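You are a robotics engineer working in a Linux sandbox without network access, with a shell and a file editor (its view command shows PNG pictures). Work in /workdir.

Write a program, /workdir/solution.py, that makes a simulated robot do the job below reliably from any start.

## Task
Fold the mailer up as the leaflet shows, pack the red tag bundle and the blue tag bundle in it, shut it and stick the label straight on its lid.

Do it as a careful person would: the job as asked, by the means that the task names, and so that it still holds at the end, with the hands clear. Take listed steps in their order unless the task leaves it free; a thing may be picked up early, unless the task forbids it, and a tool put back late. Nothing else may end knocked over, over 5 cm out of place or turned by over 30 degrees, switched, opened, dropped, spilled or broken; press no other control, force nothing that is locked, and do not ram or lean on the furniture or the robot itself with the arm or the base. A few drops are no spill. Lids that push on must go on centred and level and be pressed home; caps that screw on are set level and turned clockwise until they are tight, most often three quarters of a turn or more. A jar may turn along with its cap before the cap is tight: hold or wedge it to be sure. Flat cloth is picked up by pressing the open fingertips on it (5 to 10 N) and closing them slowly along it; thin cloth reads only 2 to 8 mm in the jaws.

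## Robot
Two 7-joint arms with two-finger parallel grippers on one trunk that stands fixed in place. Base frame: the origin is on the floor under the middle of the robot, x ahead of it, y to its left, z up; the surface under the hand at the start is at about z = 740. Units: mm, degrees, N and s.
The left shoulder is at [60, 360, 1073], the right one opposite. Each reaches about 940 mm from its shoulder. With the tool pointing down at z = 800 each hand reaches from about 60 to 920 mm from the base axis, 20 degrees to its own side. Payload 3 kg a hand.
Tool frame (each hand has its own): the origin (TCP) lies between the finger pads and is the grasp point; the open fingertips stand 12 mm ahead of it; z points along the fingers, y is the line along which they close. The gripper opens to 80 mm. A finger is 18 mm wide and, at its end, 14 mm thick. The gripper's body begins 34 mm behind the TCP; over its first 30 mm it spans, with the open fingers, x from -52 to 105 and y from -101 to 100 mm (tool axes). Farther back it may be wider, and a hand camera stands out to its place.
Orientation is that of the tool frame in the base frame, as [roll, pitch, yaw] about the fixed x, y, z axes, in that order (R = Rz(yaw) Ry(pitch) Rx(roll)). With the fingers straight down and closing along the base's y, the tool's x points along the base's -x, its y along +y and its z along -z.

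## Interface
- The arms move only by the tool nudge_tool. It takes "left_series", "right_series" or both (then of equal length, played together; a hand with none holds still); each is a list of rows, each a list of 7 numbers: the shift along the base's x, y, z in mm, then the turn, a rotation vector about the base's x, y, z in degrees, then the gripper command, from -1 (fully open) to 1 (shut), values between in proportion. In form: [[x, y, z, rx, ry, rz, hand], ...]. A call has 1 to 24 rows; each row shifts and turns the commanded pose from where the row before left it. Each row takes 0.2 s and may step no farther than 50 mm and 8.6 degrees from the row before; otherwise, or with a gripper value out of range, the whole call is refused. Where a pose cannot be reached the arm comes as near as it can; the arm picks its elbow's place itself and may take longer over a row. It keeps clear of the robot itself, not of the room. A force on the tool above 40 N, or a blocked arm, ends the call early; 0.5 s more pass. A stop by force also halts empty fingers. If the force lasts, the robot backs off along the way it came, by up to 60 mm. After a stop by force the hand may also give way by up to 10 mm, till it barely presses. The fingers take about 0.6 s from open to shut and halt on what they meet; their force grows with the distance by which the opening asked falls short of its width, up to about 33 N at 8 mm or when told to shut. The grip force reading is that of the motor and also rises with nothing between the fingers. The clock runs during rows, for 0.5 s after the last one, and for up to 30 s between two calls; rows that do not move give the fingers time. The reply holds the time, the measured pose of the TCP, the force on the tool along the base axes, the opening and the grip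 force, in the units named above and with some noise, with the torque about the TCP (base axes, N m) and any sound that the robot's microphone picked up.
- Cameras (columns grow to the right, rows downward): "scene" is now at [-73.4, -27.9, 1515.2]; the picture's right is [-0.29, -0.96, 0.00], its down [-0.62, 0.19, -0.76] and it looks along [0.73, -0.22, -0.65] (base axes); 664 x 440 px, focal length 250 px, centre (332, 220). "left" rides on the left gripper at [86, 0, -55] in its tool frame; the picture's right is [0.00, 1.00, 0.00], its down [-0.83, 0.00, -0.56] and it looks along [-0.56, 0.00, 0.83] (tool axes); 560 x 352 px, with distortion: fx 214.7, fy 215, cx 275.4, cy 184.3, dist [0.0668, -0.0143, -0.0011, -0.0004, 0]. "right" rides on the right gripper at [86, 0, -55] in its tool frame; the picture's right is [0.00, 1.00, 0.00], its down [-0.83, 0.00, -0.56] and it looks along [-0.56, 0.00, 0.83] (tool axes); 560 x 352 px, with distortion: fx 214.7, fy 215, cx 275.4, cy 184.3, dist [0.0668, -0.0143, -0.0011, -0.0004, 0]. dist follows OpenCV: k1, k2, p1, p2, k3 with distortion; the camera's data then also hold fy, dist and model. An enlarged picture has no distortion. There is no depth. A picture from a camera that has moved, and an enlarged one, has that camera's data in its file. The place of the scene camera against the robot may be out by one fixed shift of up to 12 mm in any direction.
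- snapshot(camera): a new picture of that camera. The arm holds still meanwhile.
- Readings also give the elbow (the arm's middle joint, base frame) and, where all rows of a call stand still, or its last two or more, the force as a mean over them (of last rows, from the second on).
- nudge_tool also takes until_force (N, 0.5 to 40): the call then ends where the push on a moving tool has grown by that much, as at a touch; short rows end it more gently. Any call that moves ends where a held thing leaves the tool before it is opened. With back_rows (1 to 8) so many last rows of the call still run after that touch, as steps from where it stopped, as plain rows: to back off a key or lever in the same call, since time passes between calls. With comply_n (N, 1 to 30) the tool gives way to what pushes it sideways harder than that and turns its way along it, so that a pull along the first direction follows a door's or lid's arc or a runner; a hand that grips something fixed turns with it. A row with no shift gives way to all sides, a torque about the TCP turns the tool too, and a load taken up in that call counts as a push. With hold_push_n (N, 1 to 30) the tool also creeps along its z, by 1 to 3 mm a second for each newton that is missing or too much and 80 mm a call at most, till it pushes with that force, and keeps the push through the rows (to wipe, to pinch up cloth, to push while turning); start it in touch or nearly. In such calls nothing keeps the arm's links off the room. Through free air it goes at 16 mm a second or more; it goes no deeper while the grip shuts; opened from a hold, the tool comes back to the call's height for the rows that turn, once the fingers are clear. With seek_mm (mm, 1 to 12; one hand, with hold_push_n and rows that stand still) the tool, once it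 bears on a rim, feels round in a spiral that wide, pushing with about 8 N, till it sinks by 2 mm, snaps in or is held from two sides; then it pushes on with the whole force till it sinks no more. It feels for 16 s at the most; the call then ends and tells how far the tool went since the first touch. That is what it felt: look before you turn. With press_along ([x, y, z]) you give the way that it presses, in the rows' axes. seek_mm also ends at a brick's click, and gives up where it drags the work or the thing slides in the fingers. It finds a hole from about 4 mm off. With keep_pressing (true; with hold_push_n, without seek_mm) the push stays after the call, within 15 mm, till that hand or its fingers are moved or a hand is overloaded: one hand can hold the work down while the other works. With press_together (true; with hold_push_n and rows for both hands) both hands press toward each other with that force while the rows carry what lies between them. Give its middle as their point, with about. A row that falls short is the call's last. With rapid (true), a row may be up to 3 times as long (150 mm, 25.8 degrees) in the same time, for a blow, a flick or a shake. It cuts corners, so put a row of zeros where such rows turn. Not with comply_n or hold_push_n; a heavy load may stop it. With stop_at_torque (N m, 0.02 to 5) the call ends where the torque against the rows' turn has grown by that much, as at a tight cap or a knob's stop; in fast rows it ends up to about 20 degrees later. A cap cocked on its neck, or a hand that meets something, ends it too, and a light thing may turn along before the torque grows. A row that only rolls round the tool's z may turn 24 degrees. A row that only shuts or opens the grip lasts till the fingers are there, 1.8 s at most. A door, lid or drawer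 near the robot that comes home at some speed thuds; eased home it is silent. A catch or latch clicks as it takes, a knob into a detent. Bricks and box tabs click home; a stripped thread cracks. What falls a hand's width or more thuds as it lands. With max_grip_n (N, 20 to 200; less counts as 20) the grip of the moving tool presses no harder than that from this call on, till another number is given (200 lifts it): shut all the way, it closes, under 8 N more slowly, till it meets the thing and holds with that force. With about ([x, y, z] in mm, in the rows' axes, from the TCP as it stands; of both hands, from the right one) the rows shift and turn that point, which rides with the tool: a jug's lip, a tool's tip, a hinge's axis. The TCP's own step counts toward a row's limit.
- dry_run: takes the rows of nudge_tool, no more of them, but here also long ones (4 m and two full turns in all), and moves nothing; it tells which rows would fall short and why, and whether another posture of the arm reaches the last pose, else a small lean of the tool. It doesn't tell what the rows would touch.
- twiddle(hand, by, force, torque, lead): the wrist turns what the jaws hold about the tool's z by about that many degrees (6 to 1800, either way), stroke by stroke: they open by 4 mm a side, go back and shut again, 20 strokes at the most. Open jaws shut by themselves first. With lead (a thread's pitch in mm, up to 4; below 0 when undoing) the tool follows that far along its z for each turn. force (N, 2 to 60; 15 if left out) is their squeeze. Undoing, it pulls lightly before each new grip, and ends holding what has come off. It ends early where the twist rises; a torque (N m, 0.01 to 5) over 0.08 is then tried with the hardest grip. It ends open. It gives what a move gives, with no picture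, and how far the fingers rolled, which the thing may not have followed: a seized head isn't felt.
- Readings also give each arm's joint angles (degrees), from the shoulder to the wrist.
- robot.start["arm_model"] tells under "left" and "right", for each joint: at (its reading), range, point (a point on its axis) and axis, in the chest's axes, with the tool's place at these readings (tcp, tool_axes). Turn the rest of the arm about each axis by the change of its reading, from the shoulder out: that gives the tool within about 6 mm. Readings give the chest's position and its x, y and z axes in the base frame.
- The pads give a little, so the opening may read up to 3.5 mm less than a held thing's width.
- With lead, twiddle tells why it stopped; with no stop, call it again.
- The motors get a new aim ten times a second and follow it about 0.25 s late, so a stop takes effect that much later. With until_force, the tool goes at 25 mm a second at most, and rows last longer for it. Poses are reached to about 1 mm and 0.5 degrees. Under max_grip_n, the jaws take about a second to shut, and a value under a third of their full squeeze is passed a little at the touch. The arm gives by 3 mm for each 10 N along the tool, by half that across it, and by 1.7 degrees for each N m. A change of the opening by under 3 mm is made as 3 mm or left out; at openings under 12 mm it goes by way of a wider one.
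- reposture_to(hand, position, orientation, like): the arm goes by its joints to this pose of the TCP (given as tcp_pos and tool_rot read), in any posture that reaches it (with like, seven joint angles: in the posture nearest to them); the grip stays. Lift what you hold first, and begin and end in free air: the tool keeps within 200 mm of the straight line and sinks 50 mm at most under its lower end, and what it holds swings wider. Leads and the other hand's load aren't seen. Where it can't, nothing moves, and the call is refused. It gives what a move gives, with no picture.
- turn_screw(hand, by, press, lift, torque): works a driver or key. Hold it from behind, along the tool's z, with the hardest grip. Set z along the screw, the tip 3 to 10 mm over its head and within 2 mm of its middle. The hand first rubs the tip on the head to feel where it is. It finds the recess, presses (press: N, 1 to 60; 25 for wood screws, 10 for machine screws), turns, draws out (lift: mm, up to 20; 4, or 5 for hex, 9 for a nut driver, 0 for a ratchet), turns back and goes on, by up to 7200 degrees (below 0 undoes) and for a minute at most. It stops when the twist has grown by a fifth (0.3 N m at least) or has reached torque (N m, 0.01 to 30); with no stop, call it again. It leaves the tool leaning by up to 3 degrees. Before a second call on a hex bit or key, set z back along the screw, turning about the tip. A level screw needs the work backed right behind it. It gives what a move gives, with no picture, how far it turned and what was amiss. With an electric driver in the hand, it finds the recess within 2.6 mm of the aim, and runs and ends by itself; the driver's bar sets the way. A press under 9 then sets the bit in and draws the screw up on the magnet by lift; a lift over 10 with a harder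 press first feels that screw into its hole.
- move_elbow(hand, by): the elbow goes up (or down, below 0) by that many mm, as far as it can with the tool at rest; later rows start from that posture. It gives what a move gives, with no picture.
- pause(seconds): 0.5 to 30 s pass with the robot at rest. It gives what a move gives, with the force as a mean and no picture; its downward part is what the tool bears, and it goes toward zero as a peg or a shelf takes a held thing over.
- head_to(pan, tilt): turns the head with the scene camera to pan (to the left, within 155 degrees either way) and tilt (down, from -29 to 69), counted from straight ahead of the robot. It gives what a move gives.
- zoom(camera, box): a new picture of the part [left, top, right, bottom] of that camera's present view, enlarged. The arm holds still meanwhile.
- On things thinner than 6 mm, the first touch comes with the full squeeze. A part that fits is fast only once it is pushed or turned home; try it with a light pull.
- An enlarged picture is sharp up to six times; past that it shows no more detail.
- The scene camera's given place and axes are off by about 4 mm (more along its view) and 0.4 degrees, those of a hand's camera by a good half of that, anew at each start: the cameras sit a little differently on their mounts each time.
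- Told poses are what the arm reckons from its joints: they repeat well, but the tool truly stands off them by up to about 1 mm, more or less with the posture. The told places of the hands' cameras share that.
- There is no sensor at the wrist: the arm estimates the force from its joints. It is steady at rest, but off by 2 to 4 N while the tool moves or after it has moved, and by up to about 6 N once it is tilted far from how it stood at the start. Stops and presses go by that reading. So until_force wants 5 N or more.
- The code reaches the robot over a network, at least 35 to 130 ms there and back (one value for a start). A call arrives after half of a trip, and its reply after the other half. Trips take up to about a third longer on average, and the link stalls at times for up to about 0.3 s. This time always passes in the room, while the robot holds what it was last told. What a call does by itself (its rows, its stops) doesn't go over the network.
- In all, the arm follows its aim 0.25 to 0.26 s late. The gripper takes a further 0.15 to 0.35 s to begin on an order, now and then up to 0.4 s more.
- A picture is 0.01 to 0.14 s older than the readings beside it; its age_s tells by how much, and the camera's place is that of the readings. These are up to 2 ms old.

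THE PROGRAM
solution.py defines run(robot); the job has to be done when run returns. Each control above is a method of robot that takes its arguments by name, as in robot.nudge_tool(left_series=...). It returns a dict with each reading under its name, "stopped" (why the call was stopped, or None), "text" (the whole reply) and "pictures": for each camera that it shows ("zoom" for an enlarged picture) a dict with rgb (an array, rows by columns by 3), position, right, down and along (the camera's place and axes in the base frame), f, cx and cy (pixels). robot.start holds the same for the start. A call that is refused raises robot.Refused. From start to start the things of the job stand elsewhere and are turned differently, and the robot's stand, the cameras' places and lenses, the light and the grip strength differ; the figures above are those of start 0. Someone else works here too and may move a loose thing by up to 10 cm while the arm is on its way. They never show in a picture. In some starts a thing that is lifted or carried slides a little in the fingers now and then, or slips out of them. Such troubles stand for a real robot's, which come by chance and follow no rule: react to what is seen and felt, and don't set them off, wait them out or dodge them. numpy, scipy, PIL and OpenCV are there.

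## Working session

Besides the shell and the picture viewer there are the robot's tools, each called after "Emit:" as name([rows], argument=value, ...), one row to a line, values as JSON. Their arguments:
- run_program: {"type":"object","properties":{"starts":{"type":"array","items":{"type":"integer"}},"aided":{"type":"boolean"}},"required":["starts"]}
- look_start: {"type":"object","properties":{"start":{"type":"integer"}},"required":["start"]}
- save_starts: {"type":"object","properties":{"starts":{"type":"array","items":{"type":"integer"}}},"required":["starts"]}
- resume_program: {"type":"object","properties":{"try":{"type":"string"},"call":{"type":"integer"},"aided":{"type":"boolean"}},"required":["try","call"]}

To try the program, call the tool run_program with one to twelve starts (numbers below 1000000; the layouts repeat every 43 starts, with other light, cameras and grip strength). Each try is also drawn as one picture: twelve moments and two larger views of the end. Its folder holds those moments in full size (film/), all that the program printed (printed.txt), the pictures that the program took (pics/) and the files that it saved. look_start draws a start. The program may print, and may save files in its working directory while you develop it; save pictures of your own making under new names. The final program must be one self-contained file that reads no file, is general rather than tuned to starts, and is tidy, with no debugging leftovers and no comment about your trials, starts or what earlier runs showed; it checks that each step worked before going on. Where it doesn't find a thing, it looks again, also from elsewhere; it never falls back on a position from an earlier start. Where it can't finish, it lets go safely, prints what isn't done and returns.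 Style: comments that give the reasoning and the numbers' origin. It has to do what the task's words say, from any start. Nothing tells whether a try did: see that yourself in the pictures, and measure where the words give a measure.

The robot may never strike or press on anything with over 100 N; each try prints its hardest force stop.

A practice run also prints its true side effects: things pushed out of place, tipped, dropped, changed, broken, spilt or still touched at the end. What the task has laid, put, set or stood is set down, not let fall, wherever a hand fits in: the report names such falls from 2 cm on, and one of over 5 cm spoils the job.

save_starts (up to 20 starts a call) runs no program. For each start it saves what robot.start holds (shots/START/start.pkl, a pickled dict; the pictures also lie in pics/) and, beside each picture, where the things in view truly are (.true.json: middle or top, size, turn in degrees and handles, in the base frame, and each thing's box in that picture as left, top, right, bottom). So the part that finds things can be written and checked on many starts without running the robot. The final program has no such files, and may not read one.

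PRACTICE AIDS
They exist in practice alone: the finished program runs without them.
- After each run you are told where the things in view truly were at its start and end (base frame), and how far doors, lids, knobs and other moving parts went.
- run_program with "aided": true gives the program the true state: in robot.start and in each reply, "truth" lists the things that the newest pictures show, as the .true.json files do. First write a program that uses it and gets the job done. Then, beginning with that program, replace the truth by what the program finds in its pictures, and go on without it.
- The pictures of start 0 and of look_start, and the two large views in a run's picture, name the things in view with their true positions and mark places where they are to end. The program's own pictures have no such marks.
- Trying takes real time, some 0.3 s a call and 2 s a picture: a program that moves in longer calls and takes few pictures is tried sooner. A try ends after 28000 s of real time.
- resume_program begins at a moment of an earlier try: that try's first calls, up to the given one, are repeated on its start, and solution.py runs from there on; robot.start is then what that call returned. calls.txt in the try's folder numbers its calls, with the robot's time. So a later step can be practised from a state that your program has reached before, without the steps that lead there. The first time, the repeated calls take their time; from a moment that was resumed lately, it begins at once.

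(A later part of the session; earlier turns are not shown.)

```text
CASE 24 ((0, 1), (0, 0))
  T end [ -1.3 -27.7 166. ] F [0.1 1.5 2.4] w0.0 [-11.4  19.3  75. ] 9 0 [815.0, 816.0] [60.0, 85.0, 0.0] [  6.  17.   9. 128. -62.  67.   1.] [ 226. -328. 1352.]

start 558: the program ran to its end; ended at 136 s after 65 calls; force stops 1, the hardest at 40 N; side effects: none; picture: runs/247_start558/film.png
truly, at the start (base frame, mm): mailer middle [466.0, -177.0, 741.0], turned -30.0 degrees; red tag bundle middle [552.0, 198.0, 748.0], turned -15.0 degrees; mailer inside top [468.0, -173.0, 743.0], turned -30.0 degrees; blue tag bundle middle [406.0, 190.0, 748.0], turned -63.0 degrees; label middle [420.0, -399.0, 815.0], turned -106.0 degrees; label feeder middle [459.0, -410.0, 777.0], turned -106.0 degrees; mailer right front ear middle [519.0, -301.0, 741.0], turned to -0.0 degrees (shut 90.0, open 0.0); mailer front wall middle [425.0, -247.0, 741.0], turned to 0.0 degrees (shut 90.0, open 0.0); mailer right outer wall middle [567.0, -236.0, 741.0], turned to -0.0 degrees (shut 90.0, open 0.0); mailer right wall top middle [595.0, -252.0, 741.0], turned to 0.0 degrees (shut 90.0, open 0.0); mailer tuck flap middle [588.0, 31.0, 741.0], turned to -0.0 degrees (shut 90.0, open 0.0); mailer left front ear middle [331.0, -192.0, 741.0], turned to -0.0 degrees (shut 90.0, open 0.0); mailer left lid wing middle [465.0, 14.0, 741.0], turned to 0.0 degrees (shut 90.0, open 0.0); mailer right inner wall middle [622.0, -268.0, 741.0], turned to 0.0 degrees (shut 90.0, open 0.0); mailer lid middle [549.0, -36.0, 741.0], turned to -0.0 degrees (shut 90.0, open 0.0); mailer left outer wall middle [365.0, -117.0, 741.0], turned to -0.0 degrees (shut 90.0, open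 0.0)
truly, at the end (base frame, mm): mailer middle [466.0, -177.0, 741.0], turned -30.0 degrees; red tag bundle middle [552.0, 198.0, 748.0], turned -15.0 degrees; mailer inside top [468.0, -173.0, 743.0], turned -30.0 degrees; blue tag bundle middle [406.0, 190.0, 748.0], turned -63.0 degrees; label middle [452.0, -410.0, 815.0], turned -105.0 degrees; label feeder middle [463.0, -411.0, 777.0], turned -106.0 degrees; head plate middle [540.0, 497.0, 758.0], turned 0.0 degrees; mailer right front ear middle [519.0, -301.0, 741.0], turned to -0.0 degrees (shut 90.0, open 0.0); plate rest middle [540.0, 536.0, 746.0], turned -90.0 degrees; stripper plate middle [540.0, 575.0, 756.0], turned 0.0 degrees; mailer front wall middle [425.0, -247.0, 741.0], turned to 0.0 degrees (shut 90.0, open 0.0); hole punch middle [485.0, 670.0, 770.0], turned -90.0 degrees; hole punch middle [530.0, 670.0, 770.0], turned -90.0 degrees; mailer right outer wall middle [567.0, -236.0, 741.0], turned to -0.0 degrees (shut 90.0, open 0.0); mailer right wall top middle [595.0, -252.0, 741.0], turned to 0.0 degrees (shut 90.0, open 0.0); hole punch middle [575.0, 670.0, 770.0], turned -90.0 degrees
truly, parts that move: mailer right front ear turns from 90 (shut) to 0 (open) degrees: -0 at the start, -0 to -0 on the way, -0 at the end; mailer front wall turns from 90 (shut) to 0 (open) degrees: 0 at the start, 0 to 0 on the way, 0 at the end; mailer right outer wall turns from 90 (shut) to 0 (open) degrees: -0 at the start, -0 to -0 on the way, -0 at the end; mailer right wall top turns from 90 (shut) to 0 (open) degrees: 0 at the start, 0 to 0 on the way, 0 at the end; mailer tuck flap turns from 90 (shut) to 0 (open) degrees: -0 at the start, -0 to -0 on the way, -0 at the end; mailer left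 front ear turns from 90 (shut) to 0 (open) degrees: -0 at the start, -0 to -0 on the way, -0 at the end; mailer left lid wing turns from 90 (shut) to 0 (open) degrees: 0 at the start, 0 to 0 on the way, 0 at the end; mailer right inner wall turns from 90 (shut) to 0 (open) degrees: 0 at the start, 0 to 0 on the way, 0 at the end
CASE 27 ((0, 1), (0, 0))
BACK 29.2 -0.5,-0.8,0.2
  T lifted9 [  0.3  -5.3 113.7] F [-2.3 -9.8 -2.2] w60.9 [-0.7 17.9 88. ] 0 12 [819.0, 837.0] [60.0, 85.0, 0.0] [  7.   8.   3. 152. -75.  55.  14.] [ 181. -340. 1376.]
   !55 row 4 (right hand): F passed its limit at 40 N (the readings are from after the stop); 
BACK 4.9 -0.5,-1.3,0.5
TROUBLE 62 enough [('take_label', 1792), ('foo', 2195)]
left [-327.3  557.9  289.8] [-0.2  0.9  0.8] 80.1 [-17. -18.   2. 145.   1.  54. -16.]
right [ 102.  -164.1  290.2] [-0.5  0.2  0.3] 79.6 [ -3. -21.   1. 147.   1.  54.  -2.]

start 559: the program ran to its end; ended at 95 s after 43 calls; force stops 0; side effects: none; picture: runs/247_start559/film.png
truly, at the start (base frame, mm): mailer middle [629.0, 4.0, 741.0], turned -129.0 degrees; red tag bundle middle [679.0, 325.0, 748.0], turned 60.0 degrees; mailer inside top [632.0, 1.0, 743.0], turned -129.0 degrees; blue tag bundle middle [569.0, 293.0, 748.0], turned 33.0 degrees; label middle [594.0, -340.0, 815.0], turned -71.0 degrees; label feeder middle [632.0, -327.0, 777.0], turned -71.0 degrees; mailer right lid wing middle [696.0, -176.0, 741.0], turned to 0.0 degrees (shut 90.0, open 0.0); mailer right back ear middle [624.0, -132.0, 741.0], turned to 0.0 degrees (shut 90.0, open 0.0); mailer lid middle [757.0, -99.0, 741.0], turned to -0.0 degrees (shut 90.0, open 0.0); mailer right wall top middle [536.0, -112.0, 741.0], turned to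 0.0 degrees (shut 90.0, open 0.0); mailer tuck flap middle [817.0, -147.0, 741.0], turned to -0.0 degrees (shut 90.0, open 0.0); mailer back wall middle [694.0, -48.0, 741.0], turned to -0.0 degrees (shut 90.0, open 0.0); mailer right outer wall middle [556.0, -88.0, 741.0], turned to -0.0 degrees (shut 90.0, open 0.0); mailer right inner wall middle [516.0, -137.0, 741.0], turned to 0.0 degrees (shut 90.0, open 0.0); mailer left front ear middle [634.0, 139.0, 741.0], turned to -0.0 degrees (shut 90.0, open 0.0); mailer front wall middle [565.0, 55.0, 741.0], turned to 0.0 degrees (shut 90.0, open 0.0)
truly, at the end (base frame, mm): mailer middle [629.0, 4.0, 741.0], turned -129.0 degrees; red tag bundle middle [679.0, 325.0, 748.0], turned 60.0 degrees; mailer inside top [632.0, 1.0, 743.0], turned -129.0 degrees; blue tag bundle middle [569.0, 293.0, 748.0], turned 33.0 degrees; label middle [599.0, -321.0, 815.0], turned -47.0 degrees; label feeder middle [632.0, -327.0, 777.0], turned -71.0 degrees; mailer right lid wing middle [696.0, -176.0, 741.0], turned to 0.0 degrees (shut 90.0, open 0.0); mailer right inner wall middle [516.0, -137.0, 741.0], turned to 0.0 degrees (shut 90.0, open 0.0); mailer right back ear middle [624.0, -132.0, 741.0], turned to 0.0 degrees (shut 90.0, open 0.0); mailer right wall top middle [536.0, -112.0, 741.0], turned to 0.0 degrees (shut 90.0, open 0.0); head plate middle [590.0, 497.0, 758.0], turned 0.0 degrees; mailer right outer wall middle [556.0, -88.0, 741.0], turned to -0.0 degrees (shut 90.0, open 0.0); plate rest middle [590.0, 536.0, 746.0], turned -90.0 degrees; stripper plate middle [590.0, 575.0, 756.0], turned 0.0 degrees; mailer lid middle [757.0, -99.0, 741.0], turned to -0.0 degrees (shut 90.0, open 0.0); mailer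 tuck flap middle [817.0, -147.0, 741.0], turned to -0.0 degrees (shut 90.0, open 0.0)
truly, parts that move: mailer right lid wing turns from 90 (shut) to 0 (open) degrees: 0 at the start, 0 to 0 on the way, 0 at the end; mailer right back ear turns from 90 (shut) to 0 (open) degrees: 0 at the start, 0 to 0 on the way, 0 at the end; mailer lid turns from 90 (shut) to 0 (open) degrees: -0 at the start, -0 to -0 on the way, -0 at the end; mailer right wall top turns from 90 (shut) to 0 (open) degrees: 0 at the start, 0 to 0 on the way, 0 at the end; mailer tuck flap turns from 90 (shut) to 0 (open) degrees: -0 at the start, -0 to -0 on the way, -0 at the end; mailer back wall turns from 90 (shut) to 0 (open) degrees: -0 at the start, -0 to -0 on the way, -0 at the end; mailer right outer wall turns from 90 (shut) to 0 (open) degrees: -0 at the start, -0 to -0 on the way, -0 at the end; mailer right inner wall turns from 90 (shut) to 0 (open) degrees: 0 at the start, 0 to 0 on the way, 0 at the end
CASE 16 ((15, 50), (-8, 0))
  T end [  0.2 -27.5 165.5] F [-1.   1.3  1.4] w0.0 [-17.4  11.1  75. ] 24 0 [815.0, 816.0] [60.0, 85.0, 0.0] [  -5.    7.   13.  143. -100.   41.   -1.] [ 181. -351. 1376.]

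start 560: the program ran to its end; ended at 127 s after 58 calls; force stops 0; side effects: order label is still touched; picture: runs/247_start560/film.png
truly, at the start (base frame, mm): mailer middle [617.0, -200.0, 741.0], turned -105.0 degrees; red tag bundle middle [562.0, 92.0, 748.0], turned 98.0 degrees; mailer inside top [621.0, -201.0, 743.0], turned -105.0 degrees; blue tag bundle middle [708.0, 180.0, 748.0], turned -44.0 degrees; label middle [648.0, -492.0, 815.0], turned -115.0 degrees; mailer right wall top middle [579.0, -344.0, 741.0], turned to 0.0 degrees (shut 90.0, open 0.0); mailer right inner wall middle [571.0, -374.0, 741.0], turned to 0.0 degrees (shut 90.0, open 0.0); mailer right outer wall middle [587.0, -313.0, 741.0], turned to -0.0 degrees (shut 90.0, open 0.0); mailer right front ear middle [511.0, -284.0, 741.0], turned to -0.0 degrees (shut 90.0, open 0.0); mailer right back ear middle [667.0, -326.0, 741.0], turned to 0.0 degrees (shut 90.0, open 0.0); label feeder middle [685.0, -510.0, 777.0], turned -115.0 degrees; mailer front wall middle [538.0, -179.0, 741.0], turned to 0.0 degrees (shut 90.0, open 0.0); mailer right lid wing middle [750.0, -337.0, 741.0], turned to 0.0 degrees (shut 90.0, open 0.0); mailer back wall middle [697.0, -221.0, 741.0], turned to -0.0 degrees (shut 90.0, open 0.0); mailer lid middle [775.0, -242.0, 741.0], turned to -0.0 degrees (shut 90.0, open 0.0); mailer left front ear middle [567.0, -74.0, 741.0], turned to -0.0 degrees (shut 90.0, open 0.0)
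truly, at the end (base frame, mm): mailer middle [617.0, -200.0, 741.0], turned -105.0 degrees; red tag bundle middle [562.0, 92.0, 748.0], turned 98.0 degrees; mailer inside top [621.0, -201.0, 743.0], turned -105.0 degrees; blue tag bundle middle [708.0, 180.0, 748.0], turned -44.0 degrees; label middle [658.0, -497.0, 872.0], turned -115.0 degrees; label feeder middle [684.0, -509.0, 777.0], turned -115.0 degrees; mailer right inner wall middle [571.0, -374.0, 741.0], turned to 0.0 degrees (shut 90.0, open 0.0); mailer right wall top middle [579.0, -344.0, 741.0], turned to 0.0 degrees (shut 90.0, open 0.0); mailer right back ear middle [667.0, -326.0, 741.0], turned to 0.0 degrees (shut 90.0, open 0.0); mailer right outer wall middle [587.0, -313.0, 741.0], turned to -0.0 degrees (shut 90.0, open 0.0); mailer right lid wing middle [750.0, -337.0, 741.0], turned to 0.0 degrees (shut 90.0, open 0.0); hole punch middle [585.0, 520.0, 770.0], turned -90.0 degrees; mailer right front ear middle [511.0, -284.0, 741.0], turned to -0.0 degrees (shut 90.0, open 0.0); hole punch middle [630.0, 520.0, 770.0], turned -90.0 degrees; mailer back wall middle [697.0, -221.0, 741.0], turned to -0.0 degrees (shut 90.0, open 0.0); stripper plate middle [640.0, 425.0, 756.0], turned 0.0 degrees
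truly, parts that move: mailer right wall top turns from 90 (shut) to 0 (open) degrees: 0 at the start, 0 to 0 on the way, 0 at the end; mailer right inner wall turns from 90 (shut) to 0 (open) degrees: 0 at the start, 0 to 0 on the way, 0 at the end; mailer right outer wall turns from 90 (shut) to 0 (open) degrees: -0 at the start, -0 to -0 on the way, -0 at the end; mailer right front ear turns from 90 (shut) to 0 (open) degrees: -0 at the start, -0 to -0 on the way, -0 at the end; mailer right back ear turns from 90 (shut) to 0 (open) degrees: 0 at the start, 0 to 0 on the way, 0 at the end; mailer front wall turns from 90 (shut) to 0 (open) degrees: 0 at the start, 0 to 0 on the way, 0 at the end; mailer right lid wing turns from 90 (shut) to 0 (open) degrees: 0 at the start, 0 to 0 on the way, 0 at the end; mailer back wall turns from 90 (shut) to 0 (open) degrees: -0 at the start, -0 to -0 on the way, -0 at the end
CASE 20 ((15, 50), (-8, 0))
BACK 21.4 -1.4,1.8,0.4
  T lifted9 [  0.4  -2.6 115.7] F [-1.5  1.1  0.7] w60.0 [-1.3  8.5 87. ] 0 0 [815.0, 840.0] [60.0, 85.0, 0.0] [ -5.  34.   4. 110. -69.  60.  -4.] [ 303. -376. 1290.]
  T end [  1.2 -27.  165.9] F [ 0.4 -0.1 -0.5] w0.4 [ -0.8  -9.  132. ] 0 64 [834.0, 910.0] [60.0, 85.0, 0.0] [ -5.  25.   4. 116. -66.  61.  -7.] [ 266. -371. 1326.]

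start 561: the program ran to its end; ended at 134 s after 59 calls; force stops 0; side effects: none; picture: runs/247_start561/film.png
truly, at the start (base frame, mm): mailer middle [529.0, -86.0, 741.0], turned -103.0 degrees; red tag bundle middle [472.0, 291.0, 748.0], turned -146.0 degrees; mailer inside top [533.0, -87.0, 743.0], turned -103.0 degrees; blue tag bundle middle [621.0, 186.0, 748.0], turned -72.0 degrees; label middle [677.0, -467.0, 815.0], turned -72.0 degrees; mailer right wall top middle [495.0, -231.0, 741.0], turned to 0.0 degrees (shut 90.0, open 0.0); mailer right outer wall middle [502.0, -200.0, 741.0], turned to -0.0 degrees (shut 90.0, open 0.0); mailer right inner wall middle [488.0, -261.0, 741.0], turned to 0.0 degrees (shut 90.0, open 0.0); mailer right back ear middle [583.0, -210.0, 741.0], turned to 0.0 degrees (shut 90.0, open 0.0); mailer right front ear middle [425.0, -173.0, 741.0], turned to -0.0 degrees (shut 90.0, open 0.0); mailer right lid wing middle [666.0, -219.0, 741.0], turned to 0.0 degrees (shut 90.0, open 0.0); mailer back wall middle [609.0, -105.0, 741.0], turned to -0.0 degrees (shut 90.0, open 0.0); mailer front wall middle [449.0, -67.0, 741.0], turned to 0.0 degrees (shut 90.0, open 0.0); mailer lid middle [688.0, -123.0, 741.0], turned to -0.0 degrees (shut 90.0, open 0.0); mailer left inner wall middle [570.0, 90.0, 741.0], turned to 0.0 degrees (shut 90.0, open 0.0); mailer left wall top middle [563.0, 59.0, 741.0], turned to 0.0 degrees (shut 90.0, open 0.0)
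truly, at the end (base frame, mm): mailer middle [529.0, -86.0, 741.0], turned -103.0 degrees; red tag bundle middle [472.0, 291.0, 748.0], turned -146.0 degrees; mailer inside top [533.0, -87.0, 743.0], turned -103.0 degrees; blue tag bundle middle [621.0, 186.0, 748.0], turned -72.0 degrees; label middle [709.0, -458.0, 815.0], turned -70.0 degrees; label feeder middle [722.0, -454.0, 777.0], turned -71.0 degrees; head plate middle [590.0, 447.0, 758.0], turned 0.0 degrees; mailer right lid wing middle [666.0, -219.0, 741.0], turned to 0.0 degrees (shut 90.0, open 0.0); stripper plate middle [590.0, 525.0, 756.0], turned 0.0 degrees; plate rest middle [590.0, 486.0, 746.0], turned -90.0 degrees; mailer right back ear middle [583.0, -210.0, 741.0], turned to 0.0 degrees (shut 90.0, open 0.0); mailer right inner wall middle [488.0, -261.0, 741.0], turned to 0.0 degrees (shut 90.0, open 0.0); hole punch middle [625.0, 620.0, 770.0], turned -90.0 degrees; mailer right wall top middle [495.0, -231.0, 741.0], turned to 0.0 degrees (shut 90.0, open 0.0); punch block middle [625.0, 620.0, 762.0], turned -90.0 degrees; stop pin middle [670.0, 620.0, 788.0], turned -90.0 degrees
truly, parts that move: mailer right wall top turns from 90 (shut) to 0 (open) degrees: 0 at the start, 0 to 0 on the way, 0 at the end; mailer right outer wall turns from 90 (shut) to 0 (open) degrees: -0 at the start, -0 to -0 on the way, -0 at the end; mailer right inner wall turns from 90 (shut) to 0 (open) degrees: 0 at the start, 0 to 0 on the way, 0 at the end; mailer right back ear turns from 90 (shut) to 0 (open) degrees: 0 at the start, 0 to 0 on the way, 0 at the end; mailer right front ear turns from 90 (shut) to 0 (open) degrees: -0 at the start, -0 to -0 on the way, -0 at the end; mailer right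 lid wing turns from 90 (shut) to 0 (open) degrees: 0 at the start, 0 to 0 on the way, 0 at the end; mailer back wall turns from 90 (shut) to 0 (open) degrees: -0 at the start, -0 to -0 on the way, -0 at the end; mailer front wall turns from 90 (shut) to 0 (open) degrees: 0 at the start, 0 to 0 on the way, 0 at the end
CASE 24 ((15, 50), (-8, 0))
BACK 25.1 1.3,-0.1,0.2
  T lifted9 [  0.5  -6.7 114.2] F [-0.3 -9.8  0.5] w60.8 [ 1.4 15.7 88. ] 0 11 [819.0, 836.0] [60.0, 85.0, 0.0] [  -4.   30.   -3.  116. -108.   30.   -2.] [ 288. -378. 1306.]
  T end [ -0.4 -28.2 166. ] F [-0.2 -0.5  2. ] w0.0 [ 2.6  6.8 75. ] 1 0 [815.0, 816.0] [60.0, 85.0, 0.0] [  -4.   21.   -4.  123. -106.   29.   -7.] [ 248. -378. 1339.]

start 562: the program ran to its end; ended at 141 s after 65 calls; force stops 0; side effects: none; picture: runs/247_start562/film.png
truly, at the start (base frame, mm): mailer middle [592.0, -66.0, 741.0], turned 5.0 degrees; red tag bundle middle [485.0, 238.0, 748.0], turned -124.0 degrees; mailer inside top [592.0, -63.0, 743.0], turned 5.0 degrees; blue tag bundle middle [722.0, 290.0, 748.0], turned -43.0 degrees; label middle [659.0, -448.0, 815.0], turned -98.0 degrees; mailer tuck flap middle [572.0, 173.0, 741.0], turned to -0.0 degrees (shut 90.0, open 0.0); mailer front wall middle [599.0, -148.0, 741.0], turned to 0.0 degrees (shut 90.0, open 0.0); head plate middle [590.0, 447.0, 758.0], turned 0.0 degrees; mailer left front ear middle [491.0, -156.0, 741.0], turned to -0.0 degrees (shut 90.0, open 0.0); mailer left outer wall middle [476.0, -76.0, 741.0], turned to -0.0 degrees (shut 90.0, open 0.0); mailer lid middle [578.0, 96.0, 741.0], turned to -0.0 degrees (shut 90.0, open 0.0); mailer right front ear middle [707.0, -138.0, 741.0], turned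 to -0.0 degrees (shut 90.0, open 0.0); plate rest middle [590.0, 486.0, 746.0], turned -90.0 degrees; mailer left wall top middle [444.0, -79.0, 741.0], turned to -0.0 degrees (shut 90.0, open 0.0); mailer right lid wing middle [676.0, 105.0, 741.0], turned to 0.0 degrees (shut 90.0, open 0.0); mailer left inner wall middle [413.0, -82.0, 741.0], turned to -0.0 degrees (shut 90.0, open 0.0)
truly, at the end (base frame, mm): mailer middle [592.0, -66.0, 741.0], turned 5.0 degrees; red tag bundle middle [485.0, 238.0, 748.0], turned -124.0 degrees; mailer inside top [592.0, -63.0, 743.0], turned 5.0 degrees; blue tag bundle middle [722.0, 290.0, 748.0], turned -43.0 degrees; label middle [700.0, -452.0, 815.0], turned -99.0 degrees; hole punch middle [535.0, 620.0, 770.0], turned -90.0 degrees; head plate middle [590.0, 447.0, 758.0], turned 0.0 degrees; stripper plate middle [590.0, 525.0, 756.0], turned 0.0 degrees; plate rest middle [590.0, 486.0, 746.0], turned -90.0 degrees; hole punch middle [580.0, 620.0, 770.0], turned -90.0 degrees; hole punch middle [625.0, 620.0, 770.0], turned -90.0 degrees; punch block middle [625.0, 620.0, 762.0], turned -90.0 degrees; stop pin middle [670.0, 620.0, 788.0], turned -90.0 degrees; mailer left front ear middle [491.0, -156.0, 741.0], turned to -0.0 degrees (shut 90.0, open 0.0); label feeder middle [712.0, -454.0, 777.0], turned -98.0 degrees; stop pin middle [715.0, 620.0, 788.0], turned -90.0 degrees
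truly, parts that move: mailer tuck flap turns from 90 (shut) to 0 (open) degrees: -0 at the start, -0 to -0 on the way, -0 at the end; mailer front wall turns from 90 (shut) to 0 (open) degrees: 0 at the start, 0 to 0 on the way, 0 at the end; mailer left front ear turns from 90 (shut) to 0 (open) degrees: -0 at the start, -0 to -0 on the way, -0 at the end; mailer left outer wall turns from 90 (shut) to 0 (open) degrees: -0 at the start, -0 to -0 on the way, -0 at the end; mailer lid turns from 90 (shut) to 0 (open) degrees: -0 at the start, -0 to -0 on the way, -0 at the end; mailer right front ear turns from 90 (shut) to 0 (open) degrees: -0 at the start, -0 to -0 on the way, -0 at the end; mailer left wall top turns from 90 (shut) to 0 (open) degrees: -0 at the start, -0 to -0 on the way, -0 at the end; mailer right lid wing turns from 90 (shut) to 0 (open) degrees: 0 at the start, 0 to 0 on the way, 0 at the end
CASE 27 ((15, 50), (-8, 0))
BACK 28.6 0.6,0.7,-0.3
  T lifted9 [ -0.6  -5.9 114.1] F [  0.  -12.   -1.4] w61.4 [-0.2 18.8 86. ] 0 10 [819.0, 834.0] [60.0, 85.0, 0.0] [ -5.  32.   7. 113. -80.  54.  -6.] [ 297. -370. 1298.]
BACK 13.0 -0.0,0.7,0.3
TROUBLE 62 enough [('take_label', 1792), ('foo', 2195)]
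left [-75.7 545.  289.6] [-2.7  1.5 -0.5] 80.0 [-17. -18.   2. 145.   1.  54. -16.]
right [-147.2 -292.4  289.6] [ 1.2 -1.1  0.5] 80.0 [ -3. -21.   2. 148.   1.  54.  -2.]

start 563: the program ran to its end; ended at 129 s after 58 calls; force stops 0; side effects: order label is still touched; picture: runs/247_start563/film.png
truly, at the start (base frame, mm): mailer middle [590.0, -105.0, 741.0], turned -78.0 degrees; red tag bundle middle [648.0, 121.0, 748.0], turned 127.0 degrees; mailer inside top [594.0, -104.0, 743.0], turned -78.0 degrees; blue tag bundle middle [782.0, 101.0, 748.0], turned -89.0 degrees; label middle [657.0, -557.0, 815.0], turned -91.0 degrees; mailer right inner wall middle [628.0, -281.0, 741.0], turned to 0.0 degrees (shut 90.0, open 0.0); head plate middle [690.0, 347.0, 758.0], turned 0.0 degrees; mailer right wall top middle [621.0, -251.0, 741.0], turned to 0.0 degrees (shut 90.0, open 0.0); mailer left inner wall middle [553.0, 71.0, 741.0], turned to 0.0 degrees (shut 90.0, open 0.0); mailer right front ear middle [533.0, -228.0, 741.0], turned to -0.0 degrees (shut 90.0, open 0.0); mailer right outer wall middle [614.0, -219.0, 741.0], turned to -0.0 degrees (shut 90.0, open 0.0); mailer left wall top middle [559.0, 41.0, 741.0], turned to 0.0 degrees (shut 90.0, open 0.0); mailer left back ear middle [647.0, 18.0, 741.0], turned to 0.0 degrees (shut 90.0, open 0.0); plate rest middle [690.0, 386.0, 746.0], turned -90.0 degrees; mailer left outer wall middle [566.0, 10.0, 741.0], turned to -0.0 degrees (shut 90.0, open 0.0); label feeder middle [697.0, -558.0, 777.0], turned -91.0 degrees
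truly, at the end (base frame, mm): mailer middle [590.0, -105.0, 741.0], turned -78.0 degrees; red tag bundle middle [648.0, 121.0, 748.0], turned 127.0 degrees; mailer inside top [594.0, -104.0, 743.0], turned -78.0 degrees; blue tag bundle middle [782.0, 101.0, 748.0], turned -89.0 degrees; label middle [662.0, -557.0, 872.0], turned -90.0 degrees; label feeder middle [697.0, -558.0, 777.0], turned -91.0 degrees; hole punch middle [635.0, 520.0, 770.0], turned -90.0 degrees; mailer right inner wall middle [628.0, -281.0, 741.0], turned to 0.0 degrees (shut 90.0, open 0.0); hole punch middle [680.0, 520.0, 770.0], turned -90.0 degrees; mailer right wall top middle [621.0, -251.0, 741.0], turned to 0.0 degrees (shut 90.0, open 0.0); stripper plate middle [690.0, 425.0, 756.0], turned 0.0 degrees; hole punch middle [725.0, 520.0, 770.0], turned -90.0 degrees; plate rest middle [690.0, 386.0, 746.0], turned -90.0 degrees; head plate middle [690.0, 347.0, 758.0], turned 0.0 degrees; punch block middle [725.0, 520.0, 762.0], turned -90.0 degrees; mailer right outer wall middle [614.0, -219.0, 741.0], turned to -0.0 degrees (shut 90.0, open 0.0)
truly, parts that move: mailer right inner wall turns from 90 (shut) to 0 (open) degrees: 0 at the start, 0 to 0 on the way, 0 at the end; mailer right wall top turns from 90 (shut) to 0 (open) degrees: 0 at the start, 0 to 0 on the way, 0 at the end; mailer left inner wall turns from 90 (shut) to 0 (open) degrees: 0 at the start, 0 to 0 on the way, 0 at the end; mailer right front ear turns from 90 (shut) to 0 (open) degrees: -0 at the start, -0 to -0 on the way, -0 at the end; mailer right outer wall turns from 90 (shut) to 0 (open) degrees: -0 at the start, -0 to -0 on the way, -0 at the end; mailer left wall top turns from 90 (shut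) to 0 (open) degrees: 0 at the start, 0 to 0 on the way, 0 at the end; mailer left back ear turns from 90 (shut) to 0 (open) degrees: 0 at the start, 0 to 0 on the way, 0 at the end; mailer left outer wall turns from 90 (shut) to 0 (open) degrees: -0 at the start, -0 to -0 on the way, -0 at the end
CASE 16 ((20, 55), (-12, -3))
BACK 14.1 0.3,-0.8,0.0
  T lifted9 [  0.5  -3.2 116.7] F [-1.2 -1.4  2. ] w60.1 [ 0.3  7.2 88. ] 0 0 [815.0, 841.0] [60.0, 85.0, 0.0] [ -30.   31.   19.  117. -102.   46.   -7.] [ 273. -452. 1303.]
  T end [  0.5 -27.4 166.2] F [-0.1 -0.6  0.1] w0.4 [  0.3  -9.8 132. ] 0 63 [834.0, 910.0] [60.0, 85.0, 0.0] [-33.  22.  21. 123. -98.  44. -10.] [ 235. -438. 1338.]

start 564: the program ran to its end; ended at 124 s after 58 calls; force stops 0; side effects: order label is still touched; picture: runs/247_start564/film.png
truly, at the start (base frame, mm): mailer middle [506.0, -82.0, 741.0], turned -97.0 degrees; red tag bundle middle [572.0, 227.0, 748.0], turned -21.0 degrees; mailer inside top [510.0, -83.0, 743.0], turned -97.0 degrees; blue tag bundle middle [689.0, 254.0, 748.0], turned -158.0 degrees; label middle [613.0, -294.0, 815.0], turned -110.0 degrees; label feeder middle [651.0, -307.0, 777.0], turned -110.0 degrees; mailer right back ear middle [572.0, -201.0, 741.0], turned to 0.0 degrees (shut 90.0, open 0.0); mailer right lid wing middle [656.0, -201.0, 741.0], turned to 0.0 degrees (shut 90.0, open 0.0); mailer right outer wall middle [491.0, -198.0, 741.0], turned to -0.0 degrees (shut 90.0, open 0.0); mailer right wall top middle [487.0, -230.0, 741.0], turned to 0.0 degrees (shut 90.0, open 0.0); mailer right inner wall middle [482.0, -261.0, 741.0], turned to 0.0 degrees (shut 90.0, open 0.0); mailer back wall middle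 [588.0, -93.0, 741.0], turned to -0.0 degrees (shut 90.0, open 0.0); mailer lid middle [668.0, -104.0, 741.0], turned to -0.0 degrees (shut 90.0, open 0.0); mailer right front ear middle [411.0, -179.0, 741.0], turned to -0.0 degrees (shut 90.0, open 0.0); mailer left inner wall middle [529.0, 96.0, 741.0], turned to 0.0 degrees (shut 90.0, open 0.0); mailer tuck flap middle [744.0, -114.0, 741.0], turned to -0.0 degrees (shut 90.0, open 0.0)
truly, at the end (base frame, mm): mailer middle [506.0, -82.0, 741.0], turned -97.0 degrees; red tag bundle middle [572.0, 227.0, 748.0], turned -21.0 degrees; mailer inside top [510.0, -83.0, 743.0], turned -97.0 degrees; blue tag bundle middle [689.0, 254.0, 748.0], turned -158.0 degrees; label middle [625.0, -298.0, 872.0], turned -109.0 degrees; label feeder middle [650.0, -307.0, 777.0], turned -109.0 degrees; mailer right back ear middle [572.0, -201.0, 741.0], turned to 0.0 degrees (shut 90.0, open 0.0); mailer right lid wing middle [656.0, -201.0, 741.0], turned to 0.0 degrees (shut 90.0, open 0.0); mailer right inner wall middle [482.0, -261.0, 741.0], turned to 0.0 degrees (shut 90.0, open 0.0); mailer right wall top middle [487.0, -230.0, 741.0], turned to 0.0 degrees (shut 90.0, open 0.0); mailer right outer wall middle [491.0, -198.0, 741.0], turned to -0.0 degrees (shut 90.0, open 0.0); mailer lid middle [668.0, -104.0, 741.0], turned to -0.0 degrees (shut 90.0, open 0.0); mailer back wall middle [588.0, -93.0, 741.0], turned to -0.0 degrees (shut 90.0, open 0.0); mailer tuck flap middle [744.0, -114.0, 741.0], turned to -0.0 degrees (shut 90.0, open 0.0); mailer right front ear middle [411.0, -179.0, 741.0], turned to -0.0 degrees (shut 90.0, open 0.0); head plate middle [590.0, 497.0, 758.0], turned 0.0 degrees
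truly, parts that move: mailer right back ear turns from 90 (shut) to 0 (open) degrees: 0 at the start, 0 to 0 on the way, 0 at the end; mailer right lid wing turns from 90 (shut) to 0 (open) degrees: 0 at the start, 0 to 0 on the way, 0 at the end; mailer right outer wall turns from 90 (shut) to 0 (open) degrees: -0 at the start, -0 to -0 on the way, -0 at the end; mailer right wall top turns from 90 (shut) to 0 (open) degrees: 0 at the start, 0 to 0 on the way, 0 at the end; mailer right inner wall turns from 90 (shut) to 0 (open) degrees: 0 at the start, 0 to 0 on the way, 0 at the end; mailer back wall turns from 90 (shut) to 0 (open) degrees: -0 at the start, -0 to -0 on the way, -0 at the end; mailer lid turns from 90 (shut) to 0 (open) degrees: -0 at the start, -0 to -0 on the way, -0 at the end; mailer right front ear turns from 90 (shut) to 0 (open) degrees: -0 at the start, -0 to -0 on the way, -0 at the end
CASE 20 ((20, 55), (-12, -3))
BACK 22.6 1.9,-1.2,0.5
  T lifted9 [  0.9  -4.3 117.7] F [-1.7  0.4  1.7] w60.0 [ 2.4  6.4 88. ] 0 0 [815.0, 841.0] [60.0, 85.0, 0.0] [ 17.  32.   3. 112. -58.  68.   0.] [ 286. -288. 1298.]
  T end [ -0.3 -27.5 166. ] F [-2.2  0.6  1.2] w0.4 [  2.1 -10.6 132. ] 0 64 [834.0, 909.0] [60.0, 85.0, 0.0] [ 18.  24.   4. 117. -56.  70.  -1.] [ 252. -293. 1329.]

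start 565: the program ran to its end; ended at 134 s after 58 calls; force stops 0; side effects: none; picture: runs/247_start565/film.png
truly, at the start (base frame, mm): mailer middle [514.0, -87.0, 741.0], turned 114.0 degrees; red tag bundle middle [412.0, 217.0, 748.0], turned 177.0 degrees; mailer inside top [510.0, -89.0, 743.0], turned 114.0 degrees; blue tag bundle middle [592.0, 102.0, 748.0], turned 129.0 degrees; label middle [405.0, -515.0, 815.0], turned -73.0 degrees; mailer left lid wing middle [405.0, -243.0, 741.0], turned to 0.0 degrees (shut 90.0, open 0.0); mailer left back ear middle [485.0, -219.0, 741.0], turned to 0.0 degrees (shut 90.0, open 0.0); mailer left wall top middle [575.0, -223.0, 741.0], turned to 0.0 degrees (shut 90.0, open 0.0); mailer left inner wall middle [588.0, -251.0, 741.0], turned to 0.0 degrees (shut 90.0, open 0.0); mailer left outer wall middle [562.0, -194.0, 741.0], turned to -0.0 degrees (shut 90.0, open 0.0); mailer lid middle [365.0, -154.0, 741.0], turned to -0.0 degrees (shut 90.0, open 0.0); mailer back wall middle [439.0, -121.0, 741.0], turned to -0.0 degrees (shut 90.0, open 0.0); label feeder middle [444.0, -503.0, 777.0], turned -73.0 degrees; mailer tuck flap middle [295.0, -186.0, 741.0], turned to -0.0 degrees (shut 90.0, open 0.0); mailer left front ear middle [633.0, -153.0, 741.0], turned to -0.0 degrees (shut 90.0, open 0.0); mailer right inner wall middle [440.0, 77.0, 741.0], turned to 0.0 degrees (shut 90.0, open 0.0)
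truly, at the end (base frame, mm): mailer middle [514.0, -87.0, 741.0], turned 114.0 degrees; red tag bundle middle [412.0, 217.0, 748.0], turned 177.0 degrees; mailer inside top [510.0, -89.0, 743.0], turned 114.0 degrees; blue tag bundle middle [592.0, 102.0, 748.0], turned 129.0 degrees; label middle [434.0, -505.0, 815.0], turned -69.0 degrees; label feeder middle [445.0, -502.0, 777.0], turned -73.0 degrees; hole punch middle [480.0, 570.0, 770.0], turned -90.0 degrees; hole punch middle [525.0, 570.0, 770.0], turned -90.0 degrees; stripper plate middle [490.0, 475.0, 756.0], turned 0.0 degrees; stop pin middle [570.0, 570.0, 788.0], turned -90.0 degrees; head plate middle [490.0, 397.0, 758.0], turned 0.0 degrees; plate rest middle [490.0, 436.0, 746.0], turned -90.0 degrees; punch block middle [525.0, 570.0, 762.0], turned -90.0 degrees; stop pin middle [615.0, 570.0, 788.0], turned -90.0 degrees; mailer left lid wing middle [405.0, -243.0, 741.0], turned to 0.0 degrees (shut 90.0, open 0.0); mailer left back ear middle [485.0, -219.0, 741.0], turned to 0.0 degrees (shut 90.0, open 0.0)
truly, parts that move: mailer left lid wing turns from 90 (shut) to 0 (open) degrees: 0 at the start, 0 to 0 on the way, 0 at the end; mailer left back ear turns from 90 (shut) to 0 (open) degrees: 0 at the start, 0 to 0 on the way, 0 at the end; mailer left wall top turns from 90 (shut) to 0 (open) degrees: 0 at the start, 0 to 0 on the way, 0 at the end; mailer left inner wall turns from 90 (shut) to 0 (open) degrees: 0 at the start, 0 to 0 on the way, 0 at the end; mailer left outer wall turns from 90 (shut) to 0 (open) degrees: -0 at the start, -0 to -0 on the way, -0 at the end; mailer lid turns from 90 (shut) to 0 (open) degrees: -0 at the start, -0 to -0 on the way, -0 at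 the end; mailer back wall turns from 90 (shut) to 0 (open) degrees: -0 at the start, -0 to -0 on the way, -0 at the end; mailer tuck flap turns from 90 (shut) to 0 (open) degrees: -0 at the start, -0 to -0 on the way, -0 at the end
CASE 24 ((20, 55), (-12, -3))
BACK 28.6 0.3,-1.5,0.0
  T lifted9 [ -0.1  -8.7 117.1] F [  1.5 -10.   -3.6] w61.6 [ 1.7 16.2 89. ] 0 12 [819.0, 838.0] [60.0, 85.0, 0.0] [ -22.    0.    4.  161. -145.   35.   25.] [ 139. -385. 1389.]
  T end [  0.1 -28.1 166.1] F [ 2.6 -0.  -1.1] w0.0 [ 1.   0.4 75. ] 0 0 [815.0, 816.0] [60.0, 85.0, 0.0] [ -24.  -13.    2.  165. -144.   27.   20.] [  71. -362. 1399.]

start 566: the program ran to its end; ended at 140 s after 65 calls; force stops 1, the hardest at 40 N; side effects: none; picture: runs/247_start566/film.png
truly, at the start (base frame, mm): mailer middle [459.0, -136.0, 741.0], turned -71.0 degrees; red tag bundle middle [502.0, 280.0, 748.0], turned -11.0 degrees; mailer inside top [463.0, -135.0, 743.0], turned -71.0 degrees; blue tag bundle middle [687.0, 122.0, 748.0], turned -141.0 degrees; label middle [555.0, -458.0, 815.0], turned -71.0 degrees; mailer left back ear middle [502.0, -7.0, 741.0], turned to 0.0 degrees (shut 90.0, open 0.0); mailer left inner wall middle [402.0, 35.0, 741.0], turned to 0.0 degrees (shut 90.0, open 0.0); mailer left wall top middle [412.0, 5.0, 741.0], turned to 0.0 degrees (shut 90.0, open 0.0); mailer left outer wall middle [422.0, -25.0, 741.0], turned to -0.0 degrees (shut 90.0, open 0.0); mailer left lid wing middle [584.0, 9.0, 741.0], turned to 0.0 degrees (shut 90.0, open 0.0); label feeder middle [594.0, -445.0, 777.0], turned -71.0 degrees; mailer right inner wall middle [516.0, -307.0, 741.0], turned to 0.0 degrees (shut 90.0, open 0.0); mailer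 right wall top middle [506.0, -277.0, 741.0], turned to 0.0 degrees (shut 90.0, open 0.0); mailer right outer wall middle [496.0, -247.0, 741.0], turned to -0.0 degrees (shut 90.0, open 0.0); mailer right front ear middle [417.0, -265.0, 741.0], turned to -0.0 degrees (shut 90.0, open 0.0); mailer left front ear middle [348.0, -59.0, 741.0], turned to -0.0 degrees (shut 90.0, open 0.0)
truly, at the end (base frame, mm): mailer middle [459.0, -136.0, 741.0], turned -71.0 degrees; red tag bundle middle [502.0, 280.0, 748.0], turned -11.0 degrees; mailer inside top [463.0, -135.0, 743.0], turned -71.0 degrees; blue tag bundle middle [687.0, 122.0, 748.0], turned -141.0 degrees; label middle [581.0, -448.0, 815.0], turned -69.0 degrees; head plate middle [540.0, 447.0, 758.0], turned 0.0 degrees; stripper plate middle [540.0, 525.0, 756.0], turned 0.0 degrees; label feeder middle [593.0, -445.0, 777.0], turned -71.0 degrees; hole punch middle [485.0, 620.0, 770.0], turned -90.0 degrees; plate rest middle [540.0, 486.0, 746.0], turned -90.0 degrees; hole punch middle [530.0, 620.0, 770.0], turned -90.0 degrees; mailer right inner wall middle [516.0, -307.0, 741.0], turned to 0.0 degrees (shut 90.0, open 0.0); mailer right wall top middle [506.0, -277.0, 741.0], turned to 0.0 degrees (shut 90.0, open 0.0); hole punch middle [575.0, 620.0, 770.0], turned -90.0 degrees; mailer right front ear middle [417.0, -265.0, 741.0], turned to -0.0 degrees (shut 90.0, open 0.0); mailer right outer wall middle [496.0, -247.0, 741.0], turned to -0.0 degrees (shut 90.0, open 0.0)
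truly, parts that move: mailer left back ear turns from 90 (shut) to 0 (open) degrees: 0 at the start, 0 to 0 on the way, 0 at the end; mailer left inner wall turns from 90 (shut) to 0 (open) degrees: 0 at the start, 0 to 0 on the way, 0 at the end; mailer left wall top turns from 90 (shut) to 0 (open) degrees: 0 at the start, 0 to 0 on the way, 0 at the end; mailer left outer wall turns from 90 (shut) to 0 (open) degrees: -0 at the start, -0 to -0 on the way, -0 at the end; mailer left lid wing turns from 90 (shut) to 0 (open) degrees: 0 at the start, 0 to 0 on the way, 0 at the end; mailer right inner wall turns from 90 (shut) to 0 (open) degrees: 0 at the start, 0 to 0 on the way, 0 at the end; mailer right wall top turns from 90 (shut) to 0 (open) degrees: 0 at the start, 0 to 0 on the way, 0 at the end; mailer right outer wall turns from 90 (shut) to 0 (open) degrees: -0 at the start, -0 to -0 on the way, -0 at the end
CASE 27 ((20, 55), (-12, -3))
   !34 row 2 (right hand): F passed its limit at 40 N (the readings are from after the stop); 
BACK 24.2 -2.4,5.3,0.4
  T lifted9 [  0.3  -4.  118. ] F [ 1.5 -1.3  0.8] w59.5 [-2.4  5.3 75. ] 0 0 [815.0, 816.0] [60.0, 85.0, 0.0] [  -3.   15.   -4.  139. -122.   33.   12.] [ 222. -373. 1356.]
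BACK 0.3 -2.4,5.0,0.4
TROUBLE 62 enough [('take_label', 1792), ('foo', 2195)]
left [-571.6  203.3  290. ] [-0.8 -0.3  0.4] 80.0 [-17. -18.   2. 145.   1.  54. -16.]
right [224.5 -62.5 290. ] [-0.4 -0.9 -0.3] 80.0 [ -3. -21.   1. 147.   0.  54.  -2.]
```

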